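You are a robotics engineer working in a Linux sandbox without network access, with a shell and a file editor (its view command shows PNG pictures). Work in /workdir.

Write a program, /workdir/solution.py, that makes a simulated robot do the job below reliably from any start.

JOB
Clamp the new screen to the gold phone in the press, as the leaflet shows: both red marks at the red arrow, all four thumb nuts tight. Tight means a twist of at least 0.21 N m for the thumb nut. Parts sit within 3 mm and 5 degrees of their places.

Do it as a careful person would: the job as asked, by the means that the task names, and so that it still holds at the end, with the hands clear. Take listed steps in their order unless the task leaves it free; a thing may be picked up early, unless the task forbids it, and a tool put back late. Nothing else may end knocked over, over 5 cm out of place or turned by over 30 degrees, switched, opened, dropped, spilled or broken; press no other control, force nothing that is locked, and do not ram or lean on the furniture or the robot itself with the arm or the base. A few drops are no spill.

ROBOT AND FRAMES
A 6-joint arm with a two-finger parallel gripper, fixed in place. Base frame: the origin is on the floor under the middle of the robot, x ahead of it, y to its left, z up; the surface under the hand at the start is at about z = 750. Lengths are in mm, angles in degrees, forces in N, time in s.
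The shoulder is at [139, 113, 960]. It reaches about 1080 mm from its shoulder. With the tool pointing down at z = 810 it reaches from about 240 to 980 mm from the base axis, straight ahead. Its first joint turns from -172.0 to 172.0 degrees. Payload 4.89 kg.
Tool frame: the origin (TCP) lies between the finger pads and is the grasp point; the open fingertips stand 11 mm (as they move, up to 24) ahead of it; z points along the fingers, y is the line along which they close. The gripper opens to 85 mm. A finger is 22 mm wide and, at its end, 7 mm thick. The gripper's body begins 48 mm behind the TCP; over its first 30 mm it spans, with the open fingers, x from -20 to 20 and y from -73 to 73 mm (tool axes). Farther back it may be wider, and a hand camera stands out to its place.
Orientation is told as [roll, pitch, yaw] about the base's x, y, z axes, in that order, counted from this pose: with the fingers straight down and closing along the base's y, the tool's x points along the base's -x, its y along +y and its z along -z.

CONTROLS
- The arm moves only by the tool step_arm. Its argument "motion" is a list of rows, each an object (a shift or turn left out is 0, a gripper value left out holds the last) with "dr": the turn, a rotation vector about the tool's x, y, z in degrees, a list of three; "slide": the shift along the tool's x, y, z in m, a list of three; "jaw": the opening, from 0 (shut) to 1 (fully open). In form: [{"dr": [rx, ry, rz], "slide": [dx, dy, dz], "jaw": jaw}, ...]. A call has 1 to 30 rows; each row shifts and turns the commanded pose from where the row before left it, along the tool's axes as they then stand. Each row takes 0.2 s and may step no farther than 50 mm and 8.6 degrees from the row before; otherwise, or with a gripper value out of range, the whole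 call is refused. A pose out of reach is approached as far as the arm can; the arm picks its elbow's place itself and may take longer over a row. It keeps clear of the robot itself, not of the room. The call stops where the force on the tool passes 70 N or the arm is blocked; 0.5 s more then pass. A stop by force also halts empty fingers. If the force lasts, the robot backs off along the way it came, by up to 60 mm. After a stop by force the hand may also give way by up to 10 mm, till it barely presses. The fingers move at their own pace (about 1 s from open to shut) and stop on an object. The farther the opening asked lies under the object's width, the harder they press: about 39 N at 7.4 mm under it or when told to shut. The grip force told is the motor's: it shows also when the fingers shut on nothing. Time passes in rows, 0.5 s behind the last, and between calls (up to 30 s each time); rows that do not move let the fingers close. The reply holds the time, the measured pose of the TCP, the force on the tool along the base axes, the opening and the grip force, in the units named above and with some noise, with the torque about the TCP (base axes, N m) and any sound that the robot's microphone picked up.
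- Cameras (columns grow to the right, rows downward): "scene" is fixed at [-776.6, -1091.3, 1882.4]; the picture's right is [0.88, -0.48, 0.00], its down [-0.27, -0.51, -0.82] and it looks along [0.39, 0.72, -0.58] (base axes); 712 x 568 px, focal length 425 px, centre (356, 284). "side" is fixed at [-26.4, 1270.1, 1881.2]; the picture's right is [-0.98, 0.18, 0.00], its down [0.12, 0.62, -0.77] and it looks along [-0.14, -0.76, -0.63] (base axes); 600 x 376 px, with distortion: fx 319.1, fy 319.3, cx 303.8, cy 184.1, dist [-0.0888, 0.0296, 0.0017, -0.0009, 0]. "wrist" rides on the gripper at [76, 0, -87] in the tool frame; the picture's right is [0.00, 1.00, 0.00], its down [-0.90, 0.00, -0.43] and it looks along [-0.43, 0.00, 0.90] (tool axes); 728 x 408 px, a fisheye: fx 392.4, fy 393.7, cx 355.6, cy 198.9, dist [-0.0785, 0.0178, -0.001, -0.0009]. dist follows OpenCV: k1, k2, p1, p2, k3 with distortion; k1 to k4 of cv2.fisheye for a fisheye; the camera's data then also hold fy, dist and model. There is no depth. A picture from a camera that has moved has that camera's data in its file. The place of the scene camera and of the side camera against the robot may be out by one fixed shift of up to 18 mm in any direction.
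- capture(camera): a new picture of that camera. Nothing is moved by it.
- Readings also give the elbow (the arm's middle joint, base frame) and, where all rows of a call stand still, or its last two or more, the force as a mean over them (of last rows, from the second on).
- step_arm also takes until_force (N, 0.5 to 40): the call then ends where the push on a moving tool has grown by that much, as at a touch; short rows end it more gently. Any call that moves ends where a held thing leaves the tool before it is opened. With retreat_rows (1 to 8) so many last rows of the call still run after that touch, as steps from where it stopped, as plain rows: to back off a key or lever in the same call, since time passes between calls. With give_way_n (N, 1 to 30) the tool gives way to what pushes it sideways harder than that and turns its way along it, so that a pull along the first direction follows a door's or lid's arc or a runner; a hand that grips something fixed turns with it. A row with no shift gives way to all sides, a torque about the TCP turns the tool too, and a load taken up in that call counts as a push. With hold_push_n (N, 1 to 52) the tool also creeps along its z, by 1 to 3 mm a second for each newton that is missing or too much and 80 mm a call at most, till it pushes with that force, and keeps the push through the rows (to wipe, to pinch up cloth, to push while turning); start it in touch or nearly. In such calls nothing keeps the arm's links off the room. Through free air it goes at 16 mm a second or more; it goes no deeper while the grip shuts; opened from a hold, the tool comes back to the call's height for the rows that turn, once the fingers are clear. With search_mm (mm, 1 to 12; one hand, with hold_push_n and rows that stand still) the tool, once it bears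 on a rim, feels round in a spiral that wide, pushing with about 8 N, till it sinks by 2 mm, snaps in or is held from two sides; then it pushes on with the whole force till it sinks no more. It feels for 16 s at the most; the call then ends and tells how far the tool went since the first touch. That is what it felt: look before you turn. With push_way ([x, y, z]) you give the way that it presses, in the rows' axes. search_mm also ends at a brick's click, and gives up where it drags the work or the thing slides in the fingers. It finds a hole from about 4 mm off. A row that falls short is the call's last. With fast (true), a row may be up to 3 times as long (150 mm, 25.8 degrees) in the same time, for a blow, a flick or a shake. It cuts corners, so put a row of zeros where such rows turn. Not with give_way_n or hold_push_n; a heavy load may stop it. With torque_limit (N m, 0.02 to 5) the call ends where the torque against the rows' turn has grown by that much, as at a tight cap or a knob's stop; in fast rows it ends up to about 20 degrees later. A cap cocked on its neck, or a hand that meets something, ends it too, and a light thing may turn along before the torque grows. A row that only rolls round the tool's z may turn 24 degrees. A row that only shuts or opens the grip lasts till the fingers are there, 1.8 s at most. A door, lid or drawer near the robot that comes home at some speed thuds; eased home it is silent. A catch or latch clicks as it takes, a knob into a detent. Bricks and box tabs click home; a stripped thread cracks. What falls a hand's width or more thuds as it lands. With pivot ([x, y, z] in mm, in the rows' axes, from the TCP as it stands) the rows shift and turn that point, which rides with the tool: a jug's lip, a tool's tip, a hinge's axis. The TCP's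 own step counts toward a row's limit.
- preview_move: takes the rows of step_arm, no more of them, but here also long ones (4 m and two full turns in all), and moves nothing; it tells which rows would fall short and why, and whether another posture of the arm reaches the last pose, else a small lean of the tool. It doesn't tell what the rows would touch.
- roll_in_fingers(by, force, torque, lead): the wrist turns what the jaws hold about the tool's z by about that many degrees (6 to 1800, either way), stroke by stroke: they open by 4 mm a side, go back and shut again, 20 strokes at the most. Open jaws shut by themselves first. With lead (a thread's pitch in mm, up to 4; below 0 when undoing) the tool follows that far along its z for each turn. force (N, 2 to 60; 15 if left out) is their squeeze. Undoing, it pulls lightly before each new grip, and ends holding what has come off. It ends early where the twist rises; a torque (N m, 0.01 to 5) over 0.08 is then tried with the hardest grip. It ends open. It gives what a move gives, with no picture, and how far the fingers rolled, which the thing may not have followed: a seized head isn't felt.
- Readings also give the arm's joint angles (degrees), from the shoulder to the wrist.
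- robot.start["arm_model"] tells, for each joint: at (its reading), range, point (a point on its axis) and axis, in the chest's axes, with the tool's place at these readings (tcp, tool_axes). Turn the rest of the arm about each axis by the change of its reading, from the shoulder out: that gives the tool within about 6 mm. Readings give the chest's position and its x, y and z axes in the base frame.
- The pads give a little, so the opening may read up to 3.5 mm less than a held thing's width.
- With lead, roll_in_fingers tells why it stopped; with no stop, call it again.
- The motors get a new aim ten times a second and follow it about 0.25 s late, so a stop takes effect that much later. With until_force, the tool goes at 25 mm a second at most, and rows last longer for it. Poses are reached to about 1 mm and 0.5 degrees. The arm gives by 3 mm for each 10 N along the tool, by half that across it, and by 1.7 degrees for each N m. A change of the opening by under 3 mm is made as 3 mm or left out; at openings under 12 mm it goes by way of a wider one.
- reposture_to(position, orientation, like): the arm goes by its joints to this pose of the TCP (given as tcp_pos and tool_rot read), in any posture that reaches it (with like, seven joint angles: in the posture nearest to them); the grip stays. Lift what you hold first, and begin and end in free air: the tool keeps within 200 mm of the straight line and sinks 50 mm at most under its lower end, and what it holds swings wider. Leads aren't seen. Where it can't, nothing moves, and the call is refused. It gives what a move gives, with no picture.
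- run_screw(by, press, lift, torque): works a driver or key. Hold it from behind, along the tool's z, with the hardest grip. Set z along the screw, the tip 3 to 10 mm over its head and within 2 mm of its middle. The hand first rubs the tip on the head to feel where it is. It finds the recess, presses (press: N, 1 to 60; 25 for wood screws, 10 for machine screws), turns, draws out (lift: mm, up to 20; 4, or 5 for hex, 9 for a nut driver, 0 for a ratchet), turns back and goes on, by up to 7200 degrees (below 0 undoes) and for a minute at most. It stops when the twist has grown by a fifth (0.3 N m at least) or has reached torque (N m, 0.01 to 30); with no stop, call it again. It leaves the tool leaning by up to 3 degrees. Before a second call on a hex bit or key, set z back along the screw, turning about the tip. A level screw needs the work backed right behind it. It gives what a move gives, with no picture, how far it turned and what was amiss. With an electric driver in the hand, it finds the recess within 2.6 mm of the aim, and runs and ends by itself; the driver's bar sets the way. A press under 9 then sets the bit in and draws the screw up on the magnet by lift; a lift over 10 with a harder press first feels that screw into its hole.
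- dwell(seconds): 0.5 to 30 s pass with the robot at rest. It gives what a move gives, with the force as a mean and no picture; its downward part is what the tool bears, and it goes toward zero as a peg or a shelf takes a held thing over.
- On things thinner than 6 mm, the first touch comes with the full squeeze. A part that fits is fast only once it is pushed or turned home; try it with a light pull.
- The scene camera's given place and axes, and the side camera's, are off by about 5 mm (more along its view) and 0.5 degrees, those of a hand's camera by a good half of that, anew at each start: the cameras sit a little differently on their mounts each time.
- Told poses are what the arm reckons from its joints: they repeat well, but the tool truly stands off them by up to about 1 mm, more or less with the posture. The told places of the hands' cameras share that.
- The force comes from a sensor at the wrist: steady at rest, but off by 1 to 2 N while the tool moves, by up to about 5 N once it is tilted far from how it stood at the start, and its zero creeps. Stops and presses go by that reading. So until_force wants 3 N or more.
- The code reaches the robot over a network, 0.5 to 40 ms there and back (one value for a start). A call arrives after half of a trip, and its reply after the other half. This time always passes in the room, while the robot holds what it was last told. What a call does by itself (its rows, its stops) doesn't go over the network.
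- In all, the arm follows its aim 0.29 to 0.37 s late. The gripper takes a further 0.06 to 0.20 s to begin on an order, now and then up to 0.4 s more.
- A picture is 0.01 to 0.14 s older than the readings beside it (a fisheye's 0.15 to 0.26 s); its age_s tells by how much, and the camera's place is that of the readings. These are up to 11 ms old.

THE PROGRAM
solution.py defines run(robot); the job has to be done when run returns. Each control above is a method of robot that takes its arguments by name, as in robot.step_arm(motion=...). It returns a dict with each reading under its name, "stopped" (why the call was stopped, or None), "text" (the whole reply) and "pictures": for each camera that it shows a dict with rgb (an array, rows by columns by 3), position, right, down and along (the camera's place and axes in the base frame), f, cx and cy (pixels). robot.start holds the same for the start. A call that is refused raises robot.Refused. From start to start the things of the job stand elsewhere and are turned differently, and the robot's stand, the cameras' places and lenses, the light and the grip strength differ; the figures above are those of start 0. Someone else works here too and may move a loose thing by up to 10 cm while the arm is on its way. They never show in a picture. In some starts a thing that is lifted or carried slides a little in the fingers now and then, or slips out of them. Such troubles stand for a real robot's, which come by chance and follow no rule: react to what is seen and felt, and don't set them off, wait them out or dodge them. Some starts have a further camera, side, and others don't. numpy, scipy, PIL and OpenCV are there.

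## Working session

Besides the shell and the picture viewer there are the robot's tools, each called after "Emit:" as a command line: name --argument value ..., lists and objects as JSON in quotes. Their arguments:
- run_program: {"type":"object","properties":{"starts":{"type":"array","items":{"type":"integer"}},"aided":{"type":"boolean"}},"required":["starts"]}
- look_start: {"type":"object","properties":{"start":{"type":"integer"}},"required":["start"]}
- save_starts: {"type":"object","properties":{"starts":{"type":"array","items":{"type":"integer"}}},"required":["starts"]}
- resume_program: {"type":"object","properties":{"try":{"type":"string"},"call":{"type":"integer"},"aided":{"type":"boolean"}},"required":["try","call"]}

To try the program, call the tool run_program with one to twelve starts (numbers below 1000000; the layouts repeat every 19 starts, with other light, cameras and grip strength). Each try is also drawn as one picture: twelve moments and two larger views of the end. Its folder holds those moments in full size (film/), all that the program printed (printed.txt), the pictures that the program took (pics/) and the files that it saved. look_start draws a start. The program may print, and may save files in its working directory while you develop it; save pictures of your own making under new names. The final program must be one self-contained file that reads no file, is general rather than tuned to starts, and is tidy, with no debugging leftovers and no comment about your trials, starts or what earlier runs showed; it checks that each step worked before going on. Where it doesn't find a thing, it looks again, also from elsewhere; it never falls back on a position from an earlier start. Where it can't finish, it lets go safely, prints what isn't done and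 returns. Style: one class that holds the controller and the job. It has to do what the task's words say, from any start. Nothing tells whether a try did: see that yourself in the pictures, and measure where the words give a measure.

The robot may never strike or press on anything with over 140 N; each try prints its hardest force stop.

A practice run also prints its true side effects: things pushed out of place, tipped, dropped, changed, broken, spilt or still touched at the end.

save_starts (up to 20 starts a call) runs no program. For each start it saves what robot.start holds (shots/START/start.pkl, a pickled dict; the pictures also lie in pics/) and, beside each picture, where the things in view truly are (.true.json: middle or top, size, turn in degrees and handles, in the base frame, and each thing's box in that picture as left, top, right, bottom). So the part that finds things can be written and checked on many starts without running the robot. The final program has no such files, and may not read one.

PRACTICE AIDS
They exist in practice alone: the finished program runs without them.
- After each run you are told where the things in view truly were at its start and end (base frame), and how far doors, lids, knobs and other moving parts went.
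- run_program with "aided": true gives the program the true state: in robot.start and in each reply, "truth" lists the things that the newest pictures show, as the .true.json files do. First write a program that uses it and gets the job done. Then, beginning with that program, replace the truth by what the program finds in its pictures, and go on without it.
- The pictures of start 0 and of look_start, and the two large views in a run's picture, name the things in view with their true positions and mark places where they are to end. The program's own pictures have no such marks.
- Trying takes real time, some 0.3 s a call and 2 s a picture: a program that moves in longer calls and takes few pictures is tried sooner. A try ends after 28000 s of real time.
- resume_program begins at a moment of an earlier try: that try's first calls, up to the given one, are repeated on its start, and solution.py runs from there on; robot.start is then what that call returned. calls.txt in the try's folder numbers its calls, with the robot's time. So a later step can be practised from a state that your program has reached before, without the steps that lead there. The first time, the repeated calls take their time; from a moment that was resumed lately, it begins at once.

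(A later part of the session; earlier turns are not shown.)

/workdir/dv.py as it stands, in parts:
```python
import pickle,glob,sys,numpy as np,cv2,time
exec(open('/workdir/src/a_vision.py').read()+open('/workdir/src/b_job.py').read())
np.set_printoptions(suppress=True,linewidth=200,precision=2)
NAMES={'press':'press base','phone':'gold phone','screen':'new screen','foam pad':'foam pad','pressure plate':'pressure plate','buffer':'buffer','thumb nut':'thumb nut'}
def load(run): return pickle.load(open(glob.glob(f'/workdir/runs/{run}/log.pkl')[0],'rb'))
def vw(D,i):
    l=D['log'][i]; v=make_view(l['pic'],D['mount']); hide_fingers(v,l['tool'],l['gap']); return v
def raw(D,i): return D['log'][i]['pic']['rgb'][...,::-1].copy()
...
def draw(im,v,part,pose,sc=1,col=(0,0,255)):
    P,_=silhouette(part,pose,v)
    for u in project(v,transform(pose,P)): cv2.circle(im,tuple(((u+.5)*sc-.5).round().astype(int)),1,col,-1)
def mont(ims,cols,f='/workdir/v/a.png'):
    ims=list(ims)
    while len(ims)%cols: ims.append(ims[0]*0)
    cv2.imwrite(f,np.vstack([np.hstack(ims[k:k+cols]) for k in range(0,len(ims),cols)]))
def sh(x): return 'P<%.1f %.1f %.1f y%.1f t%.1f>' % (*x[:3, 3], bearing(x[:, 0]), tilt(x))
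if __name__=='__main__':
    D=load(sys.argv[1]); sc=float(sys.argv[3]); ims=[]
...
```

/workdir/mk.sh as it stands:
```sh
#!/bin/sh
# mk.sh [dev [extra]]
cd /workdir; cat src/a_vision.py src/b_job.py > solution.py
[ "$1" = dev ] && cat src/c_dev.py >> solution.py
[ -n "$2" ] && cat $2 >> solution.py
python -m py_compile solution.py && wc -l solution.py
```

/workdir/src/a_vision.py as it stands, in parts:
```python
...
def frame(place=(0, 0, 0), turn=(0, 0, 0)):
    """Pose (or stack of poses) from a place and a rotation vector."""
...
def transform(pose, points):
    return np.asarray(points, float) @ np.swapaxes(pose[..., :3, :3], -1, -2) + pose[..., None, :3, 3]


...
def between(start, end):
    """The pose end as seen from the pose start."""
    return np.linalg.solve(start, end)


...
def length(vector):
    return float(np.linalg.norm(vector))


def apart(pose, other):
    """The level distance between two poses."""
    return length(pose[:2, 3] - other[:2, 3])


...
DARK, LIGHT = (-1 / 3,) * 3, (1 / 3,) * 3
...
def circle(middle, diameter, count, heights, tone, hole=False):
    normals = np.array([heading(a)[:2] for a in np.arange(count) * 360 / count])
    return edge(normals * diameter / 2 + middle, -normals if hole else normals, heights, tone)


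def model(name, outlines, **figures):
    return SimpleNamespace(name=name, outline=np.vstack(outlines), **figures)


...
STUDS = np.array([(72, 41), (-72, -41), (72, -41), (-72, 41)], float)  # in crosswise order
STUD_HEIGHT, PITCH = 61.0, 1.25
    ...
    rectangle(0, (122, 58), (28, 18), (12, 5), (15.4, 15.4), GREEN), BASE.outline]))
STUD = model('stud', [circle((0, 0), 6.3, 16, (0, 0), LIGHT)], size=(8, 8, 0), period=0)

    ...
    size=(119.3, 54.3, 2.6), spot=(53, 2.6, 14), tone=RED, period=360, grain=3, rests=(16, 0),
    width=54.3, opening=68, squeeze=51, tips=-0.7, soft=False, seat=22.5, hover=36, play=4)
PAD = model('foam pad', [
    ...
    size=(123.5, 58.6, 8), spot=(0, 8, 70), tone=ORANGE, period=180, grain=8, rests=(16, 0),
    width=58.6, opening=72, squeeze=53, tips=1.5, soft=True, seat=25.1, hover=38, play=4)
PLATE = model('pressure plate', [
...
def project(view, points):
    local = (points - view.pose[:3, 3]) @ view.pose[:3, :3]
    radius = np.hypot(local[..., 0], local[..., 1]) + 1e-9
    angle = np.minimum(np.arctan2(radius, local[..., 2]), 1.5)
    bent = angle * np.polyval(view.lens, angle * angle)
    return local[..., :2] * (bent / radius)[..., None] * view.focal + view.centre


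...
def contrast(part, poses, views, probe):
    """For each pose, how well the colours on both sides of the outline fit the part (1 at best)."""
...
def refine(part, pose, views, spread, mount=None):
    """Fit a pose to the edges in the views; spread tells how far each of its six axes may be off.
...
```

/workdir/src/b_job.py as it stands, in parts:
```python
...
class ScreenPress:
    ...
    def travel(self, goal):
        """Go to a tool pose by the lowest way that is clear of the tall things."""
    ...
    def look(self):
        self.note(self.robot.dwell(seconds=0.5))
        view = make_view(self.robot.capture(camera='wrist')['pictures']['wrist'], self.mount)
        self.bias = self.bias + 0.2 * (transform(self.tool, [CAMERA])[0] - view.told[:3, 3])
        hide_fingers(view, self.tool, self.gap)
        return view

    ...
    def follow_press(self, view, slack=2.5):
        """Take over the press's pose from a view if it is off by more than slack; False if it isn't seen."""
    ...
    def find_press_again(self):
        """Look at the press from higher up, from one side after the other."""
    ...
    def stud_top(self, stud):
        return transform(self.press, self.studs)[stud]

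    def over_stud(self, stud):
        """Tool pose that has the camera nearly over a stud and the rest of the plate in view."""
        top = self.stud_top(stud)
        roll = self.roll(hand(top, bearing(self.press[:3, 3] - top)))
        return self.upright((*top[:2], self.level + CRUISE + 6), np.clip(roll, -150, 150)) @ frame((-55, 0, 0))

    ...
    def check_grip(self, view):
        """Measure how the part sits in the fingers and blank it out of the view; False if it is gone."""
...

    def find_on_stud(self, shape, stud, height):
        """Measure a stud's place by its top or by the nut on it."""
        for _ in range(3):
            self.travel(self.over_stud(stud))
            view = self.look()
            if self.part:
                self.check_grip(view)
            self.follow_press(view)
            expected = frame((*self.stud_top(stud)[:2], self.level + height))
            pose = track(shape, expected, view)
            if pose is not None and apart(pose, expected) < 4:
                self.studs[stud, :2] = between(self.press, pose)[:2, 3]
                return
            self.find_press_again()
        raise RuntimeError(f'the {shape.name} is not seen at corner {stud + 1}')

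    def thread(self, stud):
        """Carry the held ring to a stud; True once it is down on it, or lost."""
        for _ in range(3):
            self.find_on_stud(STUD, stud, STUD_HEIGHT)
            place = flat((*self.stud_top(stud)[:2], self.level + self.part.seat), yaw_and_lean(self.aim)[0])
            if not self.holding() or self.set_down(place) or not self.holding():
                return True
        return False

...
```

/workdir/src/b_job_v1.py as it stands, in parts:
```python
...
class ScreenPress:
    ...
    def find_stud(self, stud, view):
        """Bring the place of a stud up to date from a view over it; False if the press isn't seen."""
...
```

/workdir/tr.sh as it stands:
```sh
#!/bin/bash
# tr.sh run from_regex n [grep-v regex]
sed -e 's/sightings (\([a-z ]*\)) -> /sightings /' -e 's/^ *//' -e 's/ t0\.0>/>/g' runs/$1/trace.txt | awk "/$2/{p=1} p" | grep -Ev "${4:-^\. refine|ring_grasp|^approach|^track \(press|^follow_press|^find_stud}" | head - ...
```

```bash
cd /workdir && ./tr.sh 018_start18 'fit_flat \(screen' 22 'xxx'; echo; ./tr.sh 018_start2 'fit_ring \(buffer' 40 'xxx'
```

```text
> fit_flat (screen) t=115
> fetch (screen ()) t=115
sightings ((P<469.7 0.5 766.6 y-12.8> view2)) 
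. refine screen sup 0.82 seen 1.00 sc 0.80 P<472.0 1.8 765.0 y-12.1 t2.0>
locate  -> P<472.0 1.8 765.0 y-12.1 t2.0> TRUE[[470.0, 2.0] z[766.0, 769.0] y-12 t0] #23
approach_flat  -> (P<472.0 1.8 765.0 y-12.1> view23 T<472.0 1.8 784.3 y-12.1>) 
feel (T<472.0 1.8 784.3 y-12.1>) -> True T<471.8 0.8 784.3 y-12.0> F[-0.1, 0.2, 1.0]
. refine screen sup 0.87 seen 0.82 sc 0.70 P<469.5 1.9 841.7 y-12.2 t0.1>
check_grip  -> True gap 54.4 grip [ 2.28  0.37 17.39] [-0.02  0.1  -0.06] at P<469.5 1.9 841.7 y-12.2 t0.1> TRUE[[469.0, 2.0] z[841.0, 843.0] y-12 t0] #24
take  -> True 
> lay () t=141
. refine screen sup 0.94 seen 0.82 sc 0.79 P<603.5 -133.8 850.9 y-8.7 t0.5>
check_grip  -> True gap 54.4 grip [ 1.74  0.29 17.97] [ 0.03 -0.16 -0.17] at P<603.5 -133.8 850.9 y-8.7 t0.5> TRUE[[603.0, -134.0] z[850.0, 853.0] y-9 t0] #25
. refine press sup 0.82 seen 0.72 sc 0.56 P<586.9 -241.5 751.2 y-8.3 t0.3>
track (press P<588.0 -241.0 750.6 y-8.3> view25) -> P<586.9 -241.5 751.2 y-8.3 t0.3> TRUE[[587.0, -241.0] z[750.0, 811.0] y-8 t0] #25
follow_press  -> True P<588.0 -241.0 750.6 y-8.3>TRUE[[587.0, -241.0] z[750.0, 811.0] y-8 t0]
> set_down (P<587.0 -241.3 773.1 y-8.5>) t=144
. refine screen sup 0.87 seen 0.82 sc 0.79 P<587.5 -241.3 786.2 y-8.6 t0.1>
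check_grip  -> True gap 54.4 grip [ 1.59  0.2  18.07] [ 0.05 -0.19 -0.09] at P<587.5 -241.3 786.2 y-8.6 t0.1> TRUE[[587.0, -241.0] z[786.0, 789.0] y-8 t0] #26
feel (T<588.6 -241.7 786.2 y-8.4 t0.2> 3) -> False T<589.5 -242.1 795.3 y-8.5 t0.2> F[0.0, 0.4, 1.1]TRUE[[587.0, -241.0] z[777.0, 780.0] y-8 t0]
set_down (P<587.0 -241.3 773.1 y-8.5>) -> False T<589.5 -242.1 795.3 y-8.5 t0.2> F[0.0, 0.4, 1.1]TRUE[[587.0, -241.0] z[777.0, 780.0] y-8 t0]
. refine screen sup 0.94 seen 0.82 sc 0.78 P<601.8 -133.5 851.0 y-8.6 t0.1>

> fit_ring (buffer 0) t=359
> fetch (buffer ()) t=359
sightings ((P<661.0 -223.6 752.2 y0.0> view8) (P<505.4 -223.3 752.2 y0.0> view1) (P<620.5 -313.3 752.2 y0.0> view9) (P<434.5 -12.8 752.2 y0.0> view3) (P<931.3 -303.2 752.2 y0.
> approach_ring (buffer P<661.0 -223.6 752.2 y0.0> view8) t=364
ring_grasp  -> T<661.0 -223.6 782.3 y-30.0> 
. refine buffer sup 0.83 seen 1.00 sc 0.98 P<661.4 -224.6 752.3 y0.0 t4.8>
locate  -> P<661.4 -224.6 752.3 y0.0 t4.8> TRUE[[662.0, -224.0] z[750.0, 762.0] y-45 t0] #70
. refine buffer sup 0.88 seen 1.00 sc 0.98 P<662.2 -224.3 749.1 y0.3 t1.1>
locate  -> P<662.2 -224.3 749.1 y0.3 t1.1> TRUE[[662.0, -224.0] z[750.0, 762.0] y-45 t0] #71
approach_ring  -> (P<662.2 -224.3 749.1 y0.0> view70 T<662.2 -224.3 779.2 y-30.0>) 
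feel (T<662.2 -224.3 779.2 y-30.0>) -> True T<662.4 -224.5 779.0 y-30.0 t0.2> F[-0.1, -0.3, -0.3]
. refine buffer sup 0.69 seen 0.69 sc 0.43 P<662.1 -223.8 826.7 y-30.0 t0.9>
check_grip  -> True gap 15.2 grip [ 0.22  0.   30.06] [ 0.  -0.3  0. ] at P<662.3 -224.0 826.9 y-30.0 t0.2> TRUE[[662.0, -223.0] z[828.0, 840.0] y-46 t0] #72
take  -> True 
> thread (0) t=379
. refine buffer sup 0.72 seen 0.69 sc 0.56 P<571.5 -48.8 833.3 y-61.9 t0.3>
check_grip  -> True gap 15.2 grip [ 0.22  0.   30.06] [ 0.  -0.3  0. ] at P<571.5 -49.3 832.4 y-61.9 t0.3> TRUE[[571.0, -49.0] z[833.0, 846.0] y-78 t0] #73
. refine pressure plate sup 0.76 seen 0.61 sc 0.53 P<584.7 -74.1 782.1 y88.1>
track (pressure plate P<584.9 -74.1 782.5 y88.1> view73) -> P<584.7 -74.1 782.1 y88.1> TRUE[[585.0, -73.0] z[783.0, 811.0] y-92 t0] #73
follow_press  -> True P<585.2 -73.5 749.2 y88.3>TRUE[[585.0, -73.0] z[750.0, 811.0] y88 t0]
. refine stud sup 0.25 seen 1.00 sc 0.28 P<551.8 2.4 810.2 y0.0>
track (stud P<546.3 -0.4 810.2 y0.0> view73) -> None  #73
> find_press_again () t=382
. refine buffer sup 0.76 seen 0.69 sc 0.52 P<621.1 -77.6 882.3 y-8.0 t0.3>
check_grip  -> True gap 15.2 grip [ 0.22  0.   30.06] [ 0.  -0.3  0. ] at P<621.0 -77.6 882.6 y-8.0 t0.4> TRUE[[621.0, -77.0] z[884.0, 896.0] y-24 t0] #74
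. refine pressure plate sup 0.87 seen 0.91 sc 0.79 P<584.1 -73.9 783.2 y88.1 t0.1>
track (pressure plate P<584.9 -74.1 782.5 y88.1> view74) -> P<584.1 -73.9 783.2 y88.1 t0.1> TRUE[[585.0, -73.0] z[783.0, 811.0] y-92 t0] #74
follow_press  -> True P<585.2 -73.5 749.2 y88.3>TRUE[[585.0, -73.0] z[750.0, 811.0] y88 t0]
find_press_again () -> None 
. refine buffer sup 0.79 seen 0.69 sc 0.57 P<571.8 -48.2 834.3 y-61.9 t0.2>
check_grip  -> True gap 15.2 grip [ 0.22  0.   30.06] [ 0.  -0.3  0. ] at P<571.9 -48.7 833.4 y-61.9 t0.4> TRUE[[572.0, -48.0] z[834.0, 846.0] y-78 t0] #75
. refine pressure plate sup 0.82 seen 0.61 sc 0.54 P<584.6 -74.2 782.1 y88.1 t0.1>
track (pressure plate P<584.9 -74.1 782.5 y88.1> view75) -> P<584.6 -74.2 782.1 y88.1 t0.1> TRUE[[585.0, -73.0] z[783.0, 811.0] y-92 t0] #75
follow_press  -> True P<585.2 -73.5 749.2 y88.3>TRUE[[585.0, -73.0] z[750.0, 811.0] y88 t0]
. refine stud sup 0.19 seen 1.00 sc 0.09 P<550.7 3.9 810.2 y0.0>
track (stud P<546.3 -0.4 810.2 y0.0> view75) -> None  #75
> find_press_again () t=388
. refine buffer sup 0.76 seen 0.69 sc 0.52 P<620.9 -78.0 883.0 y-7.9 t0.7>
check_grip  -> True gap 15.2 grip [ 0.22  0.   30.06] [ 0.  -0.3  0. ] at P<620.8 -78.2 883.2 y-7.9 t0.3> TRUE[[621.0, -78.0] z[884.0, 896.0] y-24 t0] #76
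. refine pressure plate sup 0.85 seen 0.91 sc 0.80 P<584.2 -73.9 783.2 y88.1 t0.2>
```

```bash
cd /workdir && python - <<'E'
from dv import *
D=load('018_start2'); ims=[]
for i in (73,74):
    v=vw(D,i); im=raw(D,i)
    for s in transform(D['press'],D['studs']): draw(im,v,STUD,frame(s))
    ims.append(im)
mont(ims,2)
print(D['studs'], sh(D['press']), D['level'])
E
./tr.sh 018_start2 'fit_flat \(pressure' 24 'xxx' | tail -14; head -12 runs/018_start2/trace.txt | cut -c1-200
```

```text
[[ 72.  41.  61.]
 [-72. -41.  61.]
 [ 72. -41.  61.]
 [-72.  41.  61.]] P<585.2 -73.5 749.2 y88.3 t0.0> 749.2397057417828
> lay () t=345
. refine pressure plate sup 0.80 seen 0.45 sc 0.41 P<435.3 -69.5 835.3 y88.6 t0.2>
check_grip  -> True gap 18.1 grip [ 0.13 -0.   32.76] [ 0. -0. -0.] at P<434.9 -69.3 835.1 y88.5 t0.1> TRUE[[435.0, -69.0] z[836.0, 864.0] y-91 t0] #67
. refine press sup 0.75 seen 0.97 sc 0.71 P<586.9 -73.3 749.4 y88.4 t0.3>
track (press P<585.2 -73.5 749.2 y88.3> view67) -> P<586.9 -73.3 749.4 y88.4 t0.3> TRUE[[585.0, -73.0] z[750.0, 811.0] y88 t0] #67
follow_press  -> True P<585.2 -73.5 749.2 y88.3>TRUE[[585.0, -73.0] z[750.0, 811.0] y88 t0]
> set_down (P<585.2 -73.5 782.3 y88.3>) t=348
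. refine pressure plate sup 0.77 seen 0.44 sc 0.41 P<585.3 -74.2 817.5 y88.5 t0.1>
check_grip  -> True gap 18.1 grip [ 0.13 -0.   32.76] [ 0. -0. -0.] at P<585.2 -74.3 817.8 y88.5 t0.1> TRUE[[585.0, -73.0] z[818.0, 847.0] y-91 t0] #68
feel (T<585.2 -73.6 810.1 y-91.7> 3) -> False T<584.9 -74.1 815.4 y-92.0 t0.1> F[-1.4, -0.8, -3.0]TRUE[[585.0, -73.0] z[783.0, 812.0] y-92 t0]
set_down (P<585.2 -73.5 782.3 y88.3>) -> True T<584.9 -74.1 815.4 y-92.0 t0.1> F[-1.4, -0.8, -3.0]TRUE[[585.0, -73.0] z[783.0, 812.0] y-92 t0]
. refine pressure plate sup 0.86 seen 0.72 sc 0.62 P<584.9 -74.1 782.5 y88.1 t0.2>
track (pressure plate P<585.2 -73.5 782.3 y88.3> view69) -> P<584.9 -74.1 782.5 y88.1 t0.2> TRUE[[585.0, -73.0] z[783.0, 811.0] y-92 t0] #69
> fit_ring (buffer 0) t=359
> survey () t=0
  find_press () -> P<585.3 -73.4 750.0 y87.8 t0.0> 
  . refine press sup 0.83 seen 0.97 sc 0.74 P<585.0 -73.5 749.2 y88.3 t0.0>
> fit_flat (phone) t=58
  > fetch (phone ()) t=58
    sightings (phone) -> ((P<510.0 113.2 765.2 y-5.4 t0.0> view3)) 
        . refine phone sup 0.96 seen 1.00 sc 0.76 P<509.2 113.2 765.6 y-5.4 t0.3>
      locate  -> P<509.2 113.2 765.6 y-5.4 t0.3> TRUE[[510.0, 114.0] z[766.0, 775.0] y-5 t0] #18
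    approach_flat  -> (P<509.2 113.2 765.6 y-5.4 t0.0> view18 T<509.2 113.2 786.1 y-5.4 t0.0>) 
      feel (T<509.2 113.2 786.1 y-5.4 t0.0>) -> True T<509.4 113.6 786.4 y-5.4 t0.0> F[-0.4, -0.8, 0.5]
        . refine phone sup 0.93 seen 0.99 sc 0.70 P<509.4 113.8 837.3 y-5.4 t0.3>
      check_grip  -> True gap 58.7 grip [ 0.29  0.31 20.13] [-0.05  0.3  -0.12] at P<509.4 113.8 837.3 y-5.4 t0.3> TRUE[[510.0, 114.0] z[837.0, 846.0] y-5 t0] #19
```

View /workdir/v/a.png

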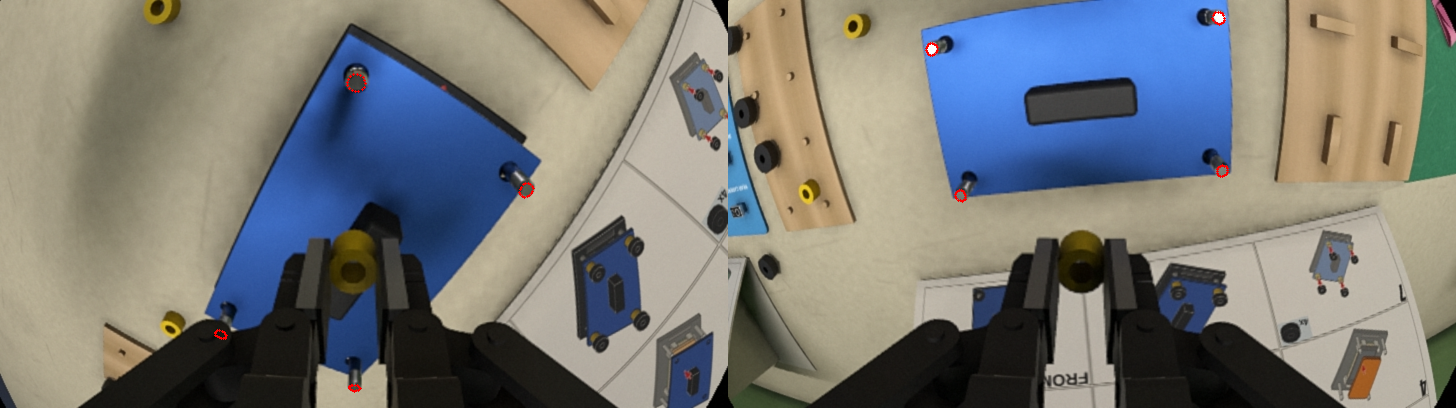

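```bash
cd /workdir && cat > t9.py <<'E'
from dv import *
def studviews(r):
    D=load(r); L=D['log']; out=[]
    for i,l in enumerate(L):
        if l['press'] is None or l['part'] not in ('buffer','thumb nut'): continue
        S=transform(l['press'],np.c_[STUDS,np.full(4,61)])
        loc=transform(np.linalg.inv(l['tool']),S)
        k=np.linalg.norm(loc[:,:2]-(55,0),axis=1).argmin()
        if length(loc[k,:2]-(55,0))<5 and loc[k,2]<60: out.append((i,k,S[k]))
    return D,out
if __name__=='__main__':
  ims=[]
  for r in ('018_start2','016_start5','017_start18','017_start10','017_start1'):
    D,out=studviews(r); seen=set(); n=0
    for i,k,s in out:
        key=(k,D['log'][i]['part'])
        if key in seen: continue
        seen.add(key); v=vw(D,i); u=project(v,s[None])[0].round().astype(int)
        im=cv2.resize(cv2.getRectSubPix(raw(D,i),(60,60),(float(u[0]),float(u[1]+0))),None,fx=3,fy=3,interpolation=cv2.INTER_CUBIC); cv2.putText(im,r[9:]+' %d'%i,(3,12),0,.45,(255,0,255),1); ims.append(im)
  mont(ims,8)
E
python t9.py
```

```text
(no output)
```

View /workdir/v/a.png

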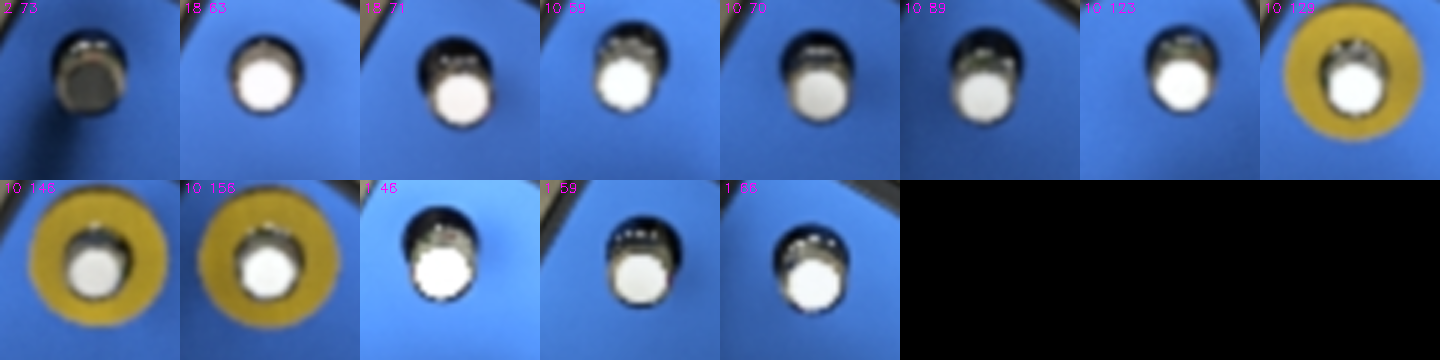

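```bash
cd /workdir && python - <<'E'
s=open('src/a_vision.py').read()
s=s.replace("STUD = model('stud', [circle((0, 0), 6.3, 16, (0, 0), LIGHT)], size=(8, 8, 0), period=0)",
"STUD_TOPS = [model('stud', [circle((0, 0), 6.3, 16, (0, 0), tone)], size=(8, 8, 0), period=0)\n             for tone in (LIGHT, DARK)]  # they mirror the lamp or the hand")
s=s.replace("play=4)\nSCREEN","play=6)\nSCREEN").replace("hover=36, play=4","hover=36, play=7").replace("hover=38, play=4","hover=38, play=6")
open('src/a_vision.py','w').write(s)
s=open('src/b_job.py').read()
i=s.index("    def find_on_stud("); j=s.index("    def thread(")
s=s[:i]+'''    def find_stud(self, stud):
        """Look at a stud from above and bring its place up to date."""
        for _ in range(3):
            self.travel(self.over_stud(stud))
            view = self.look()
            self.check_grip(view)
            if not self.follow_press(view):
                self.find_press_again()
            elif apart(self.over_stud(stud), self.tool) < 10:
                expected = frame(self.stud_top(stud))
                for shape in STUD_TOPS:
                    fit = refine(shape, expected, [view], (2, 2, 0, 0, 0, 0))
                    if fit.support > 0.8 and contrast(shape, fit.pose[None], [view], 0.6)[0] > 0.45:
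                        self.studs[stud, :2] = between(self.press, fit.pose)[:2, 3]
                        break
                return

'''+s[j:]
s=s.replace("self.find_on_stud(STUD, stud, STUD_HEIGHT)","self.find_stud(stud)")
open('src/b_job.py','w').write(s)
E
python - <<'E'
from t9 import *
for r in ('018_start2','017_start18','017_start10','017_start1'):
    D,out=studviews(r); seen=set()
    for i,k,s in out:
        key=(k,D['log'][i]['part'])
        if key in seen: continue
        seen.add(key); v=vw(D,i); t=''
        for shape in STUD_TOPS:
            fit=refine(shape,frame(s),[v],(2,2,0,0,0,0)); t+=' | sup %.2f sc %.2f d %s'%(fit.support,contrast(shape,fit.pose[None],[v],.6)[0],fit.pose[:2,3]-s[:2])
        print(r,i,k,t)
E
```

```text
018_start2 73 0  | sup 0.50 sc 0.23 d [-0.92  0.23] | sup 0.69 sc 0.49 d [ 0.37 -0.11]
017_start18 63 0  | sup 1.00 sc 0.97 d [0.29 0.91] | sup 0.25 sc -0.45 d [-0.57  0.32]
017_start18 71 1  | sup 1.00 sc 0.98 d [0.25 1.75] | sup 0.25 sc -0.18 d [-0.14 -0.34]
017_start10 59 0  | sup 1.00 sc 0.96 d [0.6  0.72] | sup 0.38 sc -0.40 d [-0.5  -0.01]
017_start10 70 1  | sup 1.00 sc 0.95 d [0.11 1.24] | sup 0.25 sc -0.38 d [ 0.93 -0.36]
017_start10 89 2  | sup 1.00 sc 0.97 d [0.09 1.07] | sup 0.19 sc -0.38 d [-1.01 -0.35]
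017_start10 123 3  | sup 1.00 sc 0.98 d [0.43 1.69] | sup 0.25 sc -0.45 d [-0.02  0.58]
017_start10 129 0  | sup 1.00 sc 0.96 d [ 0.48 -0.39] | sup 0.31 sc -0.45 d [-0.72 -0.86]
017_start10 146 1  | sup 1.00 sc 0.95 d [0.22 0.74] | sup 0.31 sc -0.49 d [1.38 0.73]
017_start10 156 2  | sup 1.00 sc 0.98 d [0.21 0.32] | sup 0.25 sc -0.38 d [-1.11 -0.43]
017_start1 46 0  | sup 1.00 sc 0.93 d [-0.63  0.79] | sup 0.31 sc -0.32 d [-0.43 -0.34]
017_start1 59 1  | sup 1.00 sc 0.97 d [0.57 1.74] | sup 0.38 sc 0.04 d [-0.78  0.01]
017_start1 66 2  | sup 1.00 sc 0.97 d [-0.87  1.51] | sup 0.25 sc -0.05 d [ 1.69 -0.29]
```

```bash
cd /workdir && sed -i 's/if fit.support > 0.8 and contrast(shape/if fit.support > 0.65 and contrast(shape/' src/b_job.py && ./mk.sh dev
```

```text
1120 solution.py
```

Emit:
run_program --starts '[18,2,11,1]' --aided true

```text
start 18: the program ran to its end; ended at 1091 s after 642 calls; force stops 0; side effects: none; picture: runs/019_start18/film.png
truly, at the start (base frame, mm): press base middle [587.0, -241.0, 781.0], turned -98.0 degrees; gold phone body middle [451.0, -86.0, 770.0], turned -102.0 degrees; new screen middle [470.0, 2.0, 767.0], turned -102.0 degrees; orange foam pad middle [582.0, -68.0, 770.0], turned -12.0 degrees; blue pressure plate middle [560.0, -402.0, 764.0], turned -90.0 degrees; yellow buffer middle [372.0, -264.0, 756.0], turned 177.0 degrees; yellow buffer middle [422.0, -559.0, 756.0], turned -88.0 degrees; yellow buffer middle [328.0, -368.0, 756.0], turned -43.0 degrees; yellow buffer middle [543.0, -491.0, 762.0], turned -10.0 degrees; thumb nut middle [466.0, -554.0, 763.0], turned -90.0 degrees; thumb nut middle [523.0, -569.0, 764.0], turned -143.0 degrees; thumb nut middle [643.0, -541.0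, 764.0], turned -114.0 degrees; thumb nut middle [692.0, -481.0, 757.0], turned -106.0 degrees; plywood peg board middle [551.0, -527.0, 755.0], turned -90.0 degrees; sim reader middle [511.0, -641.0, 765.0], turned -92.0 degrees; shield can middle [567.0, -643.0, 764.0], turned -92.0 degrees
truly, at the end (base frame, mm): press base middle [586.0, -236.0, 781.0], turned -94.0 degrees; gold phone body middle [585.0, -236.0, 770.0], turned -94.0 degrees; new screen middle [585.0, -236.0, 774.0], turned -93.0 degrees; orange foam pad middle [585.0, -235.0, 779.0], turned 86.0 degrees; blue pressure plate middle [585.0, -236.0, 797.0], turned -94.0 degrees; yellow buffer middle [562.0, -394.0, 760.0], turned -4.0 degrees; yellow buffer middle [660.0, -200.0, 795.0], turned 150.0 degrees; yellow buffer middle [328.0, -368.0, 756.0], turned -43.0 degrees; yellow buffer middle [576.0, -389.0, 758.0], turned -65.0 degrees; thumb nut middle [465.0, -554.0, 763.0], turned -90.0 degrees; thumb nut middle [523.0, -569.0, 764.0], turned -143.0 degrees; thumb nut middle [643.0, -541.0, 764.0], turned -114.0 degrees; thumb nut middle [692.0, -481.0, 757.0], turned -106.0 degrees; plywood peg board middle [551.0, -527.0, 755.0], turned -90.0 degrees; shield can middle [567.0, -643.0, 764.0], turned -92.0 degrees; sim reader middle [511.0, -641.0, 765.0], turned -92.0 degrees
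Not done: buffer 1 is not on its stud.
END t=1091 real=1665 cpu=83

start 2: the program ran to its end; ended at 950 s after 672 calls; force stops 0; side effects: none; picture: runs/019_start2/film.png
truly, at the start (base frame, mm): press base middle [585.0, -73.0, 781.0], turned -2.0 degrees; gold phone body middle [510.0, 114.0, 770.0], turned -95.0 degrees; new screen middle [518.0, 204.0, 767.0], turned -95.0 degrees; orange foam pad middle [638.0, 147.0, 770.0], turned -5.0 degrees; blue pressure plate middle [342.0, -161.0, 764.0], turned 138.0 degrees; yellow buffer middle [436.0, -13.0, 756.0], turned 118.0 degrees; yellow buffer middle [621.0, -311.0, 762.0], turned 97.0 degrees; yellow buffer middle [507.0, -223.0, 756.0], turned 148.0 degrees; yellow buffer middle [662.0, -224.0, 756.0], turned -135.0 degrees; thumb nut middle [460.0, -376.0, 763.0], turned 19.0 degrees; thumb nut middle [533.0, -369.0, 763.0], turned -54.0 degrees; thumb nut middle [579.0, -354.0, 763.0], turned -90.0 degrees; thumb nut middle [697.0, -440.0, 757.0], turned 164.0 degrees; press leaflet middle [808.0, -21.0, 883.0], turned -88.0 degrees; ribbed plywood board middle [561.0, 154.0, 758.0], turned -95.0 degrees; plywood peg board middle [551.0, -327.0, 755.0], turned -90.0 degrees
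truly, at the end (base frame, mm): press base middle [585.0, -73.0, 781.0], turned -2.0 degrees; gold phone body middle [585.0, -73.0, 770.0], turned -2.0 degrees; new screen middle [585.0, -73.0, 774.0], turned -2.0 degrees; orange foam pad middle [585.0, -73.0, 780.0], turned 179.0 degrees; blue pressure plate middle [584.0, -73.0, 797.0], turned 178.0 degrees; yellow buffer middle [628.0, -2.0, 795.0], turned 16.0 degrees; yellow buffer middle [624.0, -146.0, 795.0], turned -38.0 degrees; yellow buffer middle [546.0, 0.0, 795.0], turned -170.0 degrees; thumb nut middle [628.0, -2.0, 809.0], turned 143.0 degrees; thumb nut middle [542.0, -144.0, 809.0], turned -100.0 degrees; thumb nut middle [624.0, -146.0, 810.0], turned -51.0 degrees; thumb nut middle [546.0, 0.0, 809.0], turned -39.0 degrees; press leaflet middle [808.0, -21.0, 883.0], turned -88.0 degrees; plywood peg board middle [551.0, -327.0, 755.0], turned -90.0 degrees; ribbed plywood board middle [561.0, 155.0, 758.0], turned -95.0 degrees; charging board middle [563.0, -505.0, 766.0], turned -92.0 degrees
END t=950 real=1267 cpu=98

start 11: the program ran to its end; ended at 1139 s after 629 calls; force stops 0; side effects: none; picture: runs/019_start11/film.png
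truly, at the start (base frame, mm): press base middle [572.0, -344.0, 781.0], turned -90.0 degrees; gold phone body middle [482.0, -211.0, 770.0], turned -98.0 degrees; new screen middle [495.0, -121.0, 767.0], turned -98.0 degrees; orange foam pad middle [612.0, -184.0, 770.0], turned -8.0 degrees; blue pressure plate middle [531.0, -475.0, 764.0], turned -88.0 degrees; yellow buffer middle [738.0, -706.0, 756.0], turned -31.0 degrees; yellow buffer middle [391.0, -443.0, 756.0], turned 38.0 degrees; yellow buffer middle [386.0, -643.0, 756.0], turned -67.0 degrees; yellow buffer middle [839.0, -564.0, 756.0], turned -57.0 degrees; thumb nut middle [397.0, -535.0, 757.0], turned -15.0 degrees; thumb nut middle [481.0, -593.0, 763.0], turned 145.0 degrees; thumb nut middle [607.0, -582.0, 763.0], turned 52.0 degrees; thumb nut middle [792.0, -557.0, 757.0], turned -115.0 degrees; ribbed plywood board middle [535.0, -173.0, 758.0], turned -98.0 degrees
truly, at the end (base frame, mm): press base middle [570.0, -337.0, 781.0], turned -84.0 degrees; gold phone body middle [570.0, -338.0, 770.0], turned -84.0 degrees; new screen middle [570.0, -337.0, 774.0], turned -84.0 degrees; orange foam pad middle [570.0, -337.0, 779.0], turned 96.0 degrees; blue pressure plate middle [570.0, -337.0, 797.0], turned -84.0 degrees; yellow buffer middle [738.0, -706.0, 756.0], turned -31.0 degrees; yellow buffer middle [531.0, -475.0, 756.0], turned 67.0 degrees; yellow buffer middle [637.0, -289.0, 795.0], turned -147.0 degrees; yellow buffer middle [839.0, -564.0, 756.0], turned -57.0 degrees; thumb nut middle [397.0, -535.0, 757.0], turned -15.0 degrees; thumb nut middle [481.0, -593.0, 763.0], turned 145.0 degrees; thumb nut middle [607.0, -582.0, 763.0], turned 52.0 degrees; thumb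 nut middle [792.0, -557.0, 757.0], turned -115.0 degrees; plywood peg board middle [551.0, -627.0, 755.0], turned -90.0 degrees; sim reader middle [511.0, -741.0, 765.0], turned -92.0 degrees; shield can middle [567.0, -743.0, 764.0], turned -92.0 degrees
Not done: buffer 1 is not on its stud.
END t=1139 real=1871 cpu=78

start 1: the program ran to its end; ended at 2107 s after 941 calls; force stops 0; side effects: none; picture: runs/019_start1/film.png
truly, at the start (base frame, mm): press base middle [589.0, -249.0, 781.0], turned -100.0 degrees; gold phone body middle [462.0, -115.0, 770.0], turned -88.0 degrees; new screen middle [459.0, -25.0, 767.0], turned -88.0 degrees; orange foam pad middle [585.0, -65.0, 770.0], turned 2.0 degrees; blue pressure plate middle [558.0, -390.0, 764.0], turned -88.0 degrees; yellow buffer middle [332.0, -495.0, 756.0], turned -39.0 degrees; yellow buffer middle [269.0, -399.0, 756.0], turned -93.0 degrees; yellow buffer middle [547.0, -472.0, 759.0], turned 46.0 degrees; yellow buffer middle [449.0, -251.0, 756.0], turned -124.0 degrees; thumb nut middle [420.0, -396.0, 757.0], turned -110.0 degrees; thumb nut middle [516.0, -555.0, 763.0], turned -90.0 degrees; thumb nut middle [573.0, -555.0, 763.0], turned -90.0 degrees; thumb nut middle [647.0, -553.0, 763.0], turned 24.0 degrees; ribbed plywood board middle [507.0, -68.0, 758.0], turned -88.0 degrees; pink cloth middle [445.0, 158.0, 772.0], its own corners [[403.0, 258.0, 751.0], [405.0, 172.0, 751.0], [507.0, 58.0, 751.0], [511.0, 188.0, 751.0]], 24% lying open; press leaflet middle [813.0, -330.0, 883.0], turned -90.0 degrees
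truly, at the end (base frame, mm): press base middle [589.0, -249.0, 781.0], turned -101.0 degrees; gold phone body middle [589.0, -250.0, 770.0], turned -101.0 degrees; new screen middle [589.0, -250.0, 774.0], turned -101.0 degrees; orange foam pad middle [589.0, -249.0, 779.0], turned 79.0 degrees; blue pressure plate middle [588.0, -249.0, 797.0], turned -101.0 degrees; yellow buffer middle [652.0, -303.0, 795.0], turned 152.0 degrees; yellow buffer middle [667.0, -222.0, 795.0], turned -176.0 degrees; yellow buffer middle [511.0, -276.0, 795.0], turned 148.0 degrees; yellow buffer middle [526.0, -195.0, 795.0], turned -102.0 degrees; thumb nut middle [420.0, -396.0, 757.0], turned -110.0 degrees; thumb nut middle [553.0, -385.0, 757.0], turned -16.0 degrees; thumb nut middle [573.0, -556.0, 763.0], turned -90.0 degrees; thumb nut middle [667.0, -223.0, 816.0], turned -107.0 degrees; plywood peg board middle [545.0, -529.0, 755.0], turned -90.0 degrees; press leaflet middle [813.0, -330.0, 883.0], turned -90.0 degrees; sim reader middle [511.0, -641.0, 765.0], turned -92.0 degrees
Not done: thumb nut 1 is not on its stud.
END t=2107 real=3616 cpu=111
```

```bash
cd /workdir; W=420 ./tr.sh 019_start18 'thread \(0' 16 '^\. refine (pres|buff)|^track|^follow'; echo; grep -c search runs/019_start*/trace.txt; grep -n "set_down (.*->" runs/019_start2/trace.txt | cut -c1-200
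```

```text
> thread (0) t=261
check_grip  -> True gap 15.7 grip [ 0.47 -0.   29.81] [ 0.  -0.1  0. ] at P<614.7 -231.3 833.8 y-158.7 t0.1> TRUE[[615.0, -231.0] z[833.0, 845.0] y-106 t0] #47
. refine stud sup 1.00 seen 1.00 sc 0.97 P<664.3 -211.0 811.6 y0.0>
find_stud (0) -> None 
> set_down (P<664.3 -211.0 789.7 y-158.8>) t=265
check_grip  -> True gap 15.7 grip [ 0.47 -0.   29.81] [ 0.  -0.1  0. ] at P<664.6 -210.9 818.2 y-158.7 t0.4> TRUE[[665.0, -211.0] z[818.0, 830.0] y-106 t0] #48
feel (T<663.8 -211.2 814.5 y-158.8 t0.1> 3) -> False T<664.2 -211.2 840.7 y-158.7 t0.4> F[-0.1, 1.1, 1.6]TRUE[[665.0, -211.0] z[811.0, 823.0] y-106 t1]
search T<663.4 -210.9 818.5 y-158.7 t0.5> F [-0.5, 0.5, 4.2] T 0.01 gap 17.9 20.6 stopped in row 3: it sank and bears again, or is held from t TRUE[[664.0, -211.0] z[788.0, 801.0] y-106 t3] time_s: 274.3 tcp_pos: [663.4, -210.5, 818.3] tool_rot: [0.4, 0.3, -158.7] wrist_force: [-0.5, 0.5, 4.2] mean force: [-0.32, 1.23, 3.58] ft_torque: [-0.06, 0.01, 0.01] finger_gap: 17.9 grasp_force: 20.6 joint angles: [-31.3, 32.5,
set_down (P<664.3 -211.0 789.7 y-158.8>) -> True T<663.4 -210.9 818.5 y-158.7 t0.5> F[-0.5, 0.5, 4.2]TRUE[[664.0, -211.0] z[788.0, 801.0] y-106 t3]
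thread (0) -> True 
locate  -> None TRUE[[664.0, -211.0] z[789.0, 801.0] y-106 t0] #50
locate  -> None TRUE[[664.0, -211.0] z[789.0, 801.0] y-106 t0] #50
locate  -> None TRUE[[664.0, -211.0] z[789.0, 801.0] y-106 t0] #50
locate  -> None TRUE[[664.0, -211.0] z[789.0, 801.0] y-106 t0] #50
ring_on (buffer 0 39.10) -> None 
> fetch (buffer ()) t=282

runs/019_start1/trace.txt:64
runs/019_start11/trace.txt:64
runs/019_start18/trace.txt:55
runs/019_start2/trace.txt:0
24:    set_down (P<585.1 -73.5 764.7 y88.4 t0.0>) -> True T<585.4 -74.3 786.5 y88.3 t0.2> F[-0.3, -0.3, 2.4]TRUE[[585.0, -73.0] z[766.0, 775.0] y88 t0]
50:    set_down (P<585.2 -74.1 771.8 y88.3 t0.0>) -> True T<586.1 -74.5 794.9 y88.0 t0.4> F[-0.3, -0.3, -0.1]TRUE[[586.0, -73.0] z[775.0, 779.0] y88 t0]
78:    set_down (P<584.9 -73.5 774.4 y88.4 t0.0>) -> True T<584.9 -74.7 794.8 y-91.5 t0.2> F[0.2, -0.5, 0.1]TRUE[[585.0, -74.0] z[776.0, 786.0] y-92 t1]
104:    set_down (P<585.0 -73.7 782.4 y88.4 t0.0>) -> True T<584.6 -73.4 816.0 y-91.8 t0.1> F[-0.1, -0.9, -2.9]TRUE[[585.0, -73.0] z[783.0, 811.0] y-92 t0]
134:    set_down (P<546.1 -0.5 788.4 y-62.0 t0.0>) -> True T<547.3 -1.3 817.3 y-62.1 t0.1> F[0.0, -0.5, 0.6]TRUE[[547.0, 0.0] z[789.0, 801.0] y-80 t0]
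170:    set_down (P<624.0 -146.5 788.4 y118.1 t0.0>) -> True T<624.7 -146.7 817.4 y118.0 t0.4> F[0.1, -0.6, 0.3]TRUE[[624.0, -146.0] z[789.0, 801.0] y52 t1]
204:    set_down (P<628.1 -2.3 788.4 y-121.3 t0.0>) -> True T<628.3 -2.7 817.8 y-121.2 t0.3> F[0.1, -0.2, 1.6]TRUE[[628.0, -2.0] z[789.0, 801.0] y106 t1]
238:    set_down (P<542.2 -144.2 788.4 y58.5 t0.0>) -> True T<542.1 -143.8 817.6 y58.4 t0.4> F[0.1, -0.2, -0.3]TRUE[[542.0, -144.0] z[789.0, 801.0] y-74 t0]
275:    set_down (P<546.6 -0.8 808.0 y-61.9 t0.0>) -> True T<546.1 -0.3 836.5 y-61.9 t0.4> F[0.3, -0.3, 0.7]TRUE[[546.0, 0.0] z[809.0, 824.0] y-129 t0]
328:    set_down (P<624.3 -146.5 808.0 y118.2 t0.0>) -> True T<624.0 -145.6 838.4 y118.2 t0.4> F[-1.3, 1.1, -4.3]TRUE[[624.0, -146.0] z[809.0, 824.0] y-151 t0]
385:    set_down (P<627.9 -2.5 808.0 y-120.9 t0.0>) -> True T<627.6 -2.4 837.5 y-121.2 t0.1> F[0.2, -0.8, 1.3]TRUE[[628.0, -2.0] z[809.0, 824.0] y49 t0]
441:    set_down (P<542.0 -144.4 808.0 y58.5 t0.0>) -> True T<542.0 -143.8 837.8 y58.8 t0.1> F[-0.2, -0.6, 1.6]TRUE[[542.0, -144.0] z[809.0, 824.0] y161 t0]
```

```bash
cd /workdir && ./tr.sh 019_start18 'thread \(0\) -> True' 10 'xx' ; ./tr.sh 019_start1 'fit_ring \(thumb' 60 '^\. refine (pres)|^track|^follow|^ring_gr|^find_stud' | tail -34; python dv.py 019_start18 2 1 49 50
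```

```text
thread (0) -> True 
. refine pressure plate sup 0.67 seen 0.73 sc 0.67 P<587.7 -240.8 783.5 y-8.6 t0.1>
track (pressure plate P<588.1 -240.5 783.8 y-8.5> view50) -> P<587.7 -240.8 783.5 y-8.6 t0.1> TRUE[[588.0, -241.0] z[783.0, 811.0] y-8 t0] #50
follow_press  -> True P<587.6 -240.8 750.6 y-8.4>TRUE[[587.0, -241.0] z[750.0, 811.0] y-8 t0]
. refine buffer sup 0.56 seen 1.00 sc 0.83 P<663.3 -216.8 790.3 y14.7 t64.0>
locate  -> None TRUE[[664.0, -211.0] z[789.0, 801.0] y-106 t0] #50
. refine buffer sup 0.58 seen 1.00 sc 0.83 P<663.2 -216.7 790.2 y-1.5 t62.3>
locate  -> None TRUE[[664.0, -211.0] z[789.0, 801.0] y-106 t0] #50
. refine buffer sup 0.58 seen 1.00 sc 0.83 P<663.0 -216.7 789.7 y9.1 t61.0>
locate  -> None TRUE[[664.0, -211.0] z[789.0, 801.0] y-106 t0] #50
locate  -> None TRUE[[667.0, -223.0] z[809.0, 824.0] y27 t0] #114
locate  -> None TRUE[[667.0, -223.0] z[809.0, 824.0] y27 t0] #114
ring_on (thumb nut 0 58.70) -> None 
> fetch (thumb nut ()) t=684
sightings ((P<516.3 -559.5 752.2 y0.0> view99) (P<420.3 -394.6 752.2 y0.0> view96) (P<573.7 -558.8 752.2 y0.0> view99)) 
> approach_ring (thumb nut P<516.3 -559.5 752.2 y0.0> view99) t=688
. refine thumb nut sup 0.93 seen 1.00 sc 0.95 P<518.2 -557.1 752.2 y-0.5 t1.7>
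locate  -> P<518.2 -557.1 752.2 y-0.5 t1.7> TRUE[[516.0, -556.0] z[756.0, 771.0] y0 t0] #115
. refine thumb nut sup 0.90 seen 1.00 sc 0.89 P<517.2 -556.3 755.4 y0.2 t1.1>
locate  -> P<517.2 -556.3 755.4 y0.2 t1.1> TRUE[[516.0, -556.0] z[756.0, 771.0] y0 t0] #116
approach_ring  -> (P<517.2 -556.3 755.4 y0.0> view115 T<517.2 -556.3 785.0 y-90.0>) 
feel (T<517.2 -556.3 785.0 y-90.0>) -> True T<517.4 -556.6 784.8 y-90.0 t0.1> F[-0.3, -1.0, 0.6]
. refine thumb nut sup 0.61 seen 0.78 sc 0.64 P<517.3 -556.6 828.0 y-90.0 t0.2>
check_grip  -> True gap 28.0 grip [ 0.22 -0.   29.47] [ 0.  -0.3  0. ] at P<517.5 -556.2 828.0 y-90.0> TRUE[[517.0, -555.0] z[829.0, 844.0] y0 t0] #117
take  -> True 
> thread (0) t=704
. refine thumb nut sup 0.54 seen 0.76 sc 0.45 P<614.1 -239.5 832.8 y-161.5>
check_grip  -> True gap 28.0 grip [ 0.22 -0.   29.47] [ 0.  -0.3  0. ] at P<614.6 -239.3 832.9 y-161.5 t0.3> TRUE[[615.0, -239.0] z[833.0, 849.0] y-71 t1] #118
. refine stud sup 0.75 seen 1.00 sc 0.99 P<667.3 -222.8 810.2 y0.0>
> set_down (P<667.3 -222.8 807.9 y-161.5>) t=708
move (T<667.0 -222.9 846.6 y-161.5 t0.3>) -> False T<667.0 -223.0 852.2 y-161.4 t0.6>None
. refine thumb nut sup 0.32 seen 0.74 sc 0.43 P<668.0 -222.9 823.5 y-161.4 t0.4>
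check_grip  -> True gap 28.0 grip [ 0.22 -0.   29.47] [ 0.  -0.3  0. ] at P<667.6 -223.1 822.8 y-161.4 t0.4> TRUE[[667.0, -223.0] z[809.0, 824.0] y27 t0] #119
feel (T<667.0 -222.9 832.3 y-161.5 t0.3> 3) -> False T<667.5 -223.1 850.2 y-161.5 t0.5> F[-0.6, -0.4, 0.3]TRUE[[667.0, -223.0] z[824.0, 839.0] y-71 t0]
search T<668.1 -222.5 849.0 y-161.2 t0.5> F [0.0, 1.7, 7.0] T -0.05 gap 28.0 19.9  TRUE[[668.0, -223.0] z[824.0, 839.0] y-71 t0] time_s: 729.6 tcp_pos: [668.4, -222.8, 849.1] 
search T<669.1 -222.0 848.0 y-161.9 t0.4> F [-3.1, 0.6, 7.1] T -0.02 gap 28.0 19.9  TRUE[[669.0, -222.0] z[824.0, 839.0] y-72 t0] time_s: 746.5 tcp_pos: [669.4, -222.3, 848.1]
search T<668.7 -221.5 847.7 y-160.7 t0.5> F [-2.3, -1.3, 7.1] T -0.05 gap 28.0 19.5  TRUE[[668.0, -222.0] z[824.0, 839.0] y-70 t0] time_s: 763.4 tcp_pos: [669.0, -221.8, 847.8
set_down (P<667.3 -222.8 807.9 y-161.5>) -> False T<668.7 -221.5 847.7 y-160.7 t0.5> F[-2.3, -1.3, 7.1]TRUE[[668.0, -222.0] z[824.0, 839.0] y-70 t0]
. refine thumb nut sup 0.36 seen 0.78 sc 0.49 P<610.0 -240.9 832.5 y-162.1 t0.5>
check_grip  -> True gap 28.0 grip [ 0.22 -0.   29.47] [ 0.  -0.3  0. ] at P<615.4 -239.4 832.4 y-162.1 t0.4> TRUE[[615.0, -240.0] z[838.0, 853.0] y-72 t1] #120
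. refine stud sup 0.94 seen 1.00 sc 0.99 P<667.5 -222.6 810.2 y0.0>
> set_down (P<667.5 -222.6 807.9 y-161.9>) t=766
. refine thumb nut sup 0.29 seen 0.76 sc 0.35 P<665.9 -223.2 818.3 y-162.1 t0.1>
check_grip  -> True gap 28.0 grip [ 0.22 -0.   29.47] [ 0.  -0.3  0. ] at P<667.0 -223.0 818.2 y-162.1 t0.1> TRUE[[667.0, -223.0] z[809.0, 824.0] y17 t0] #121
```

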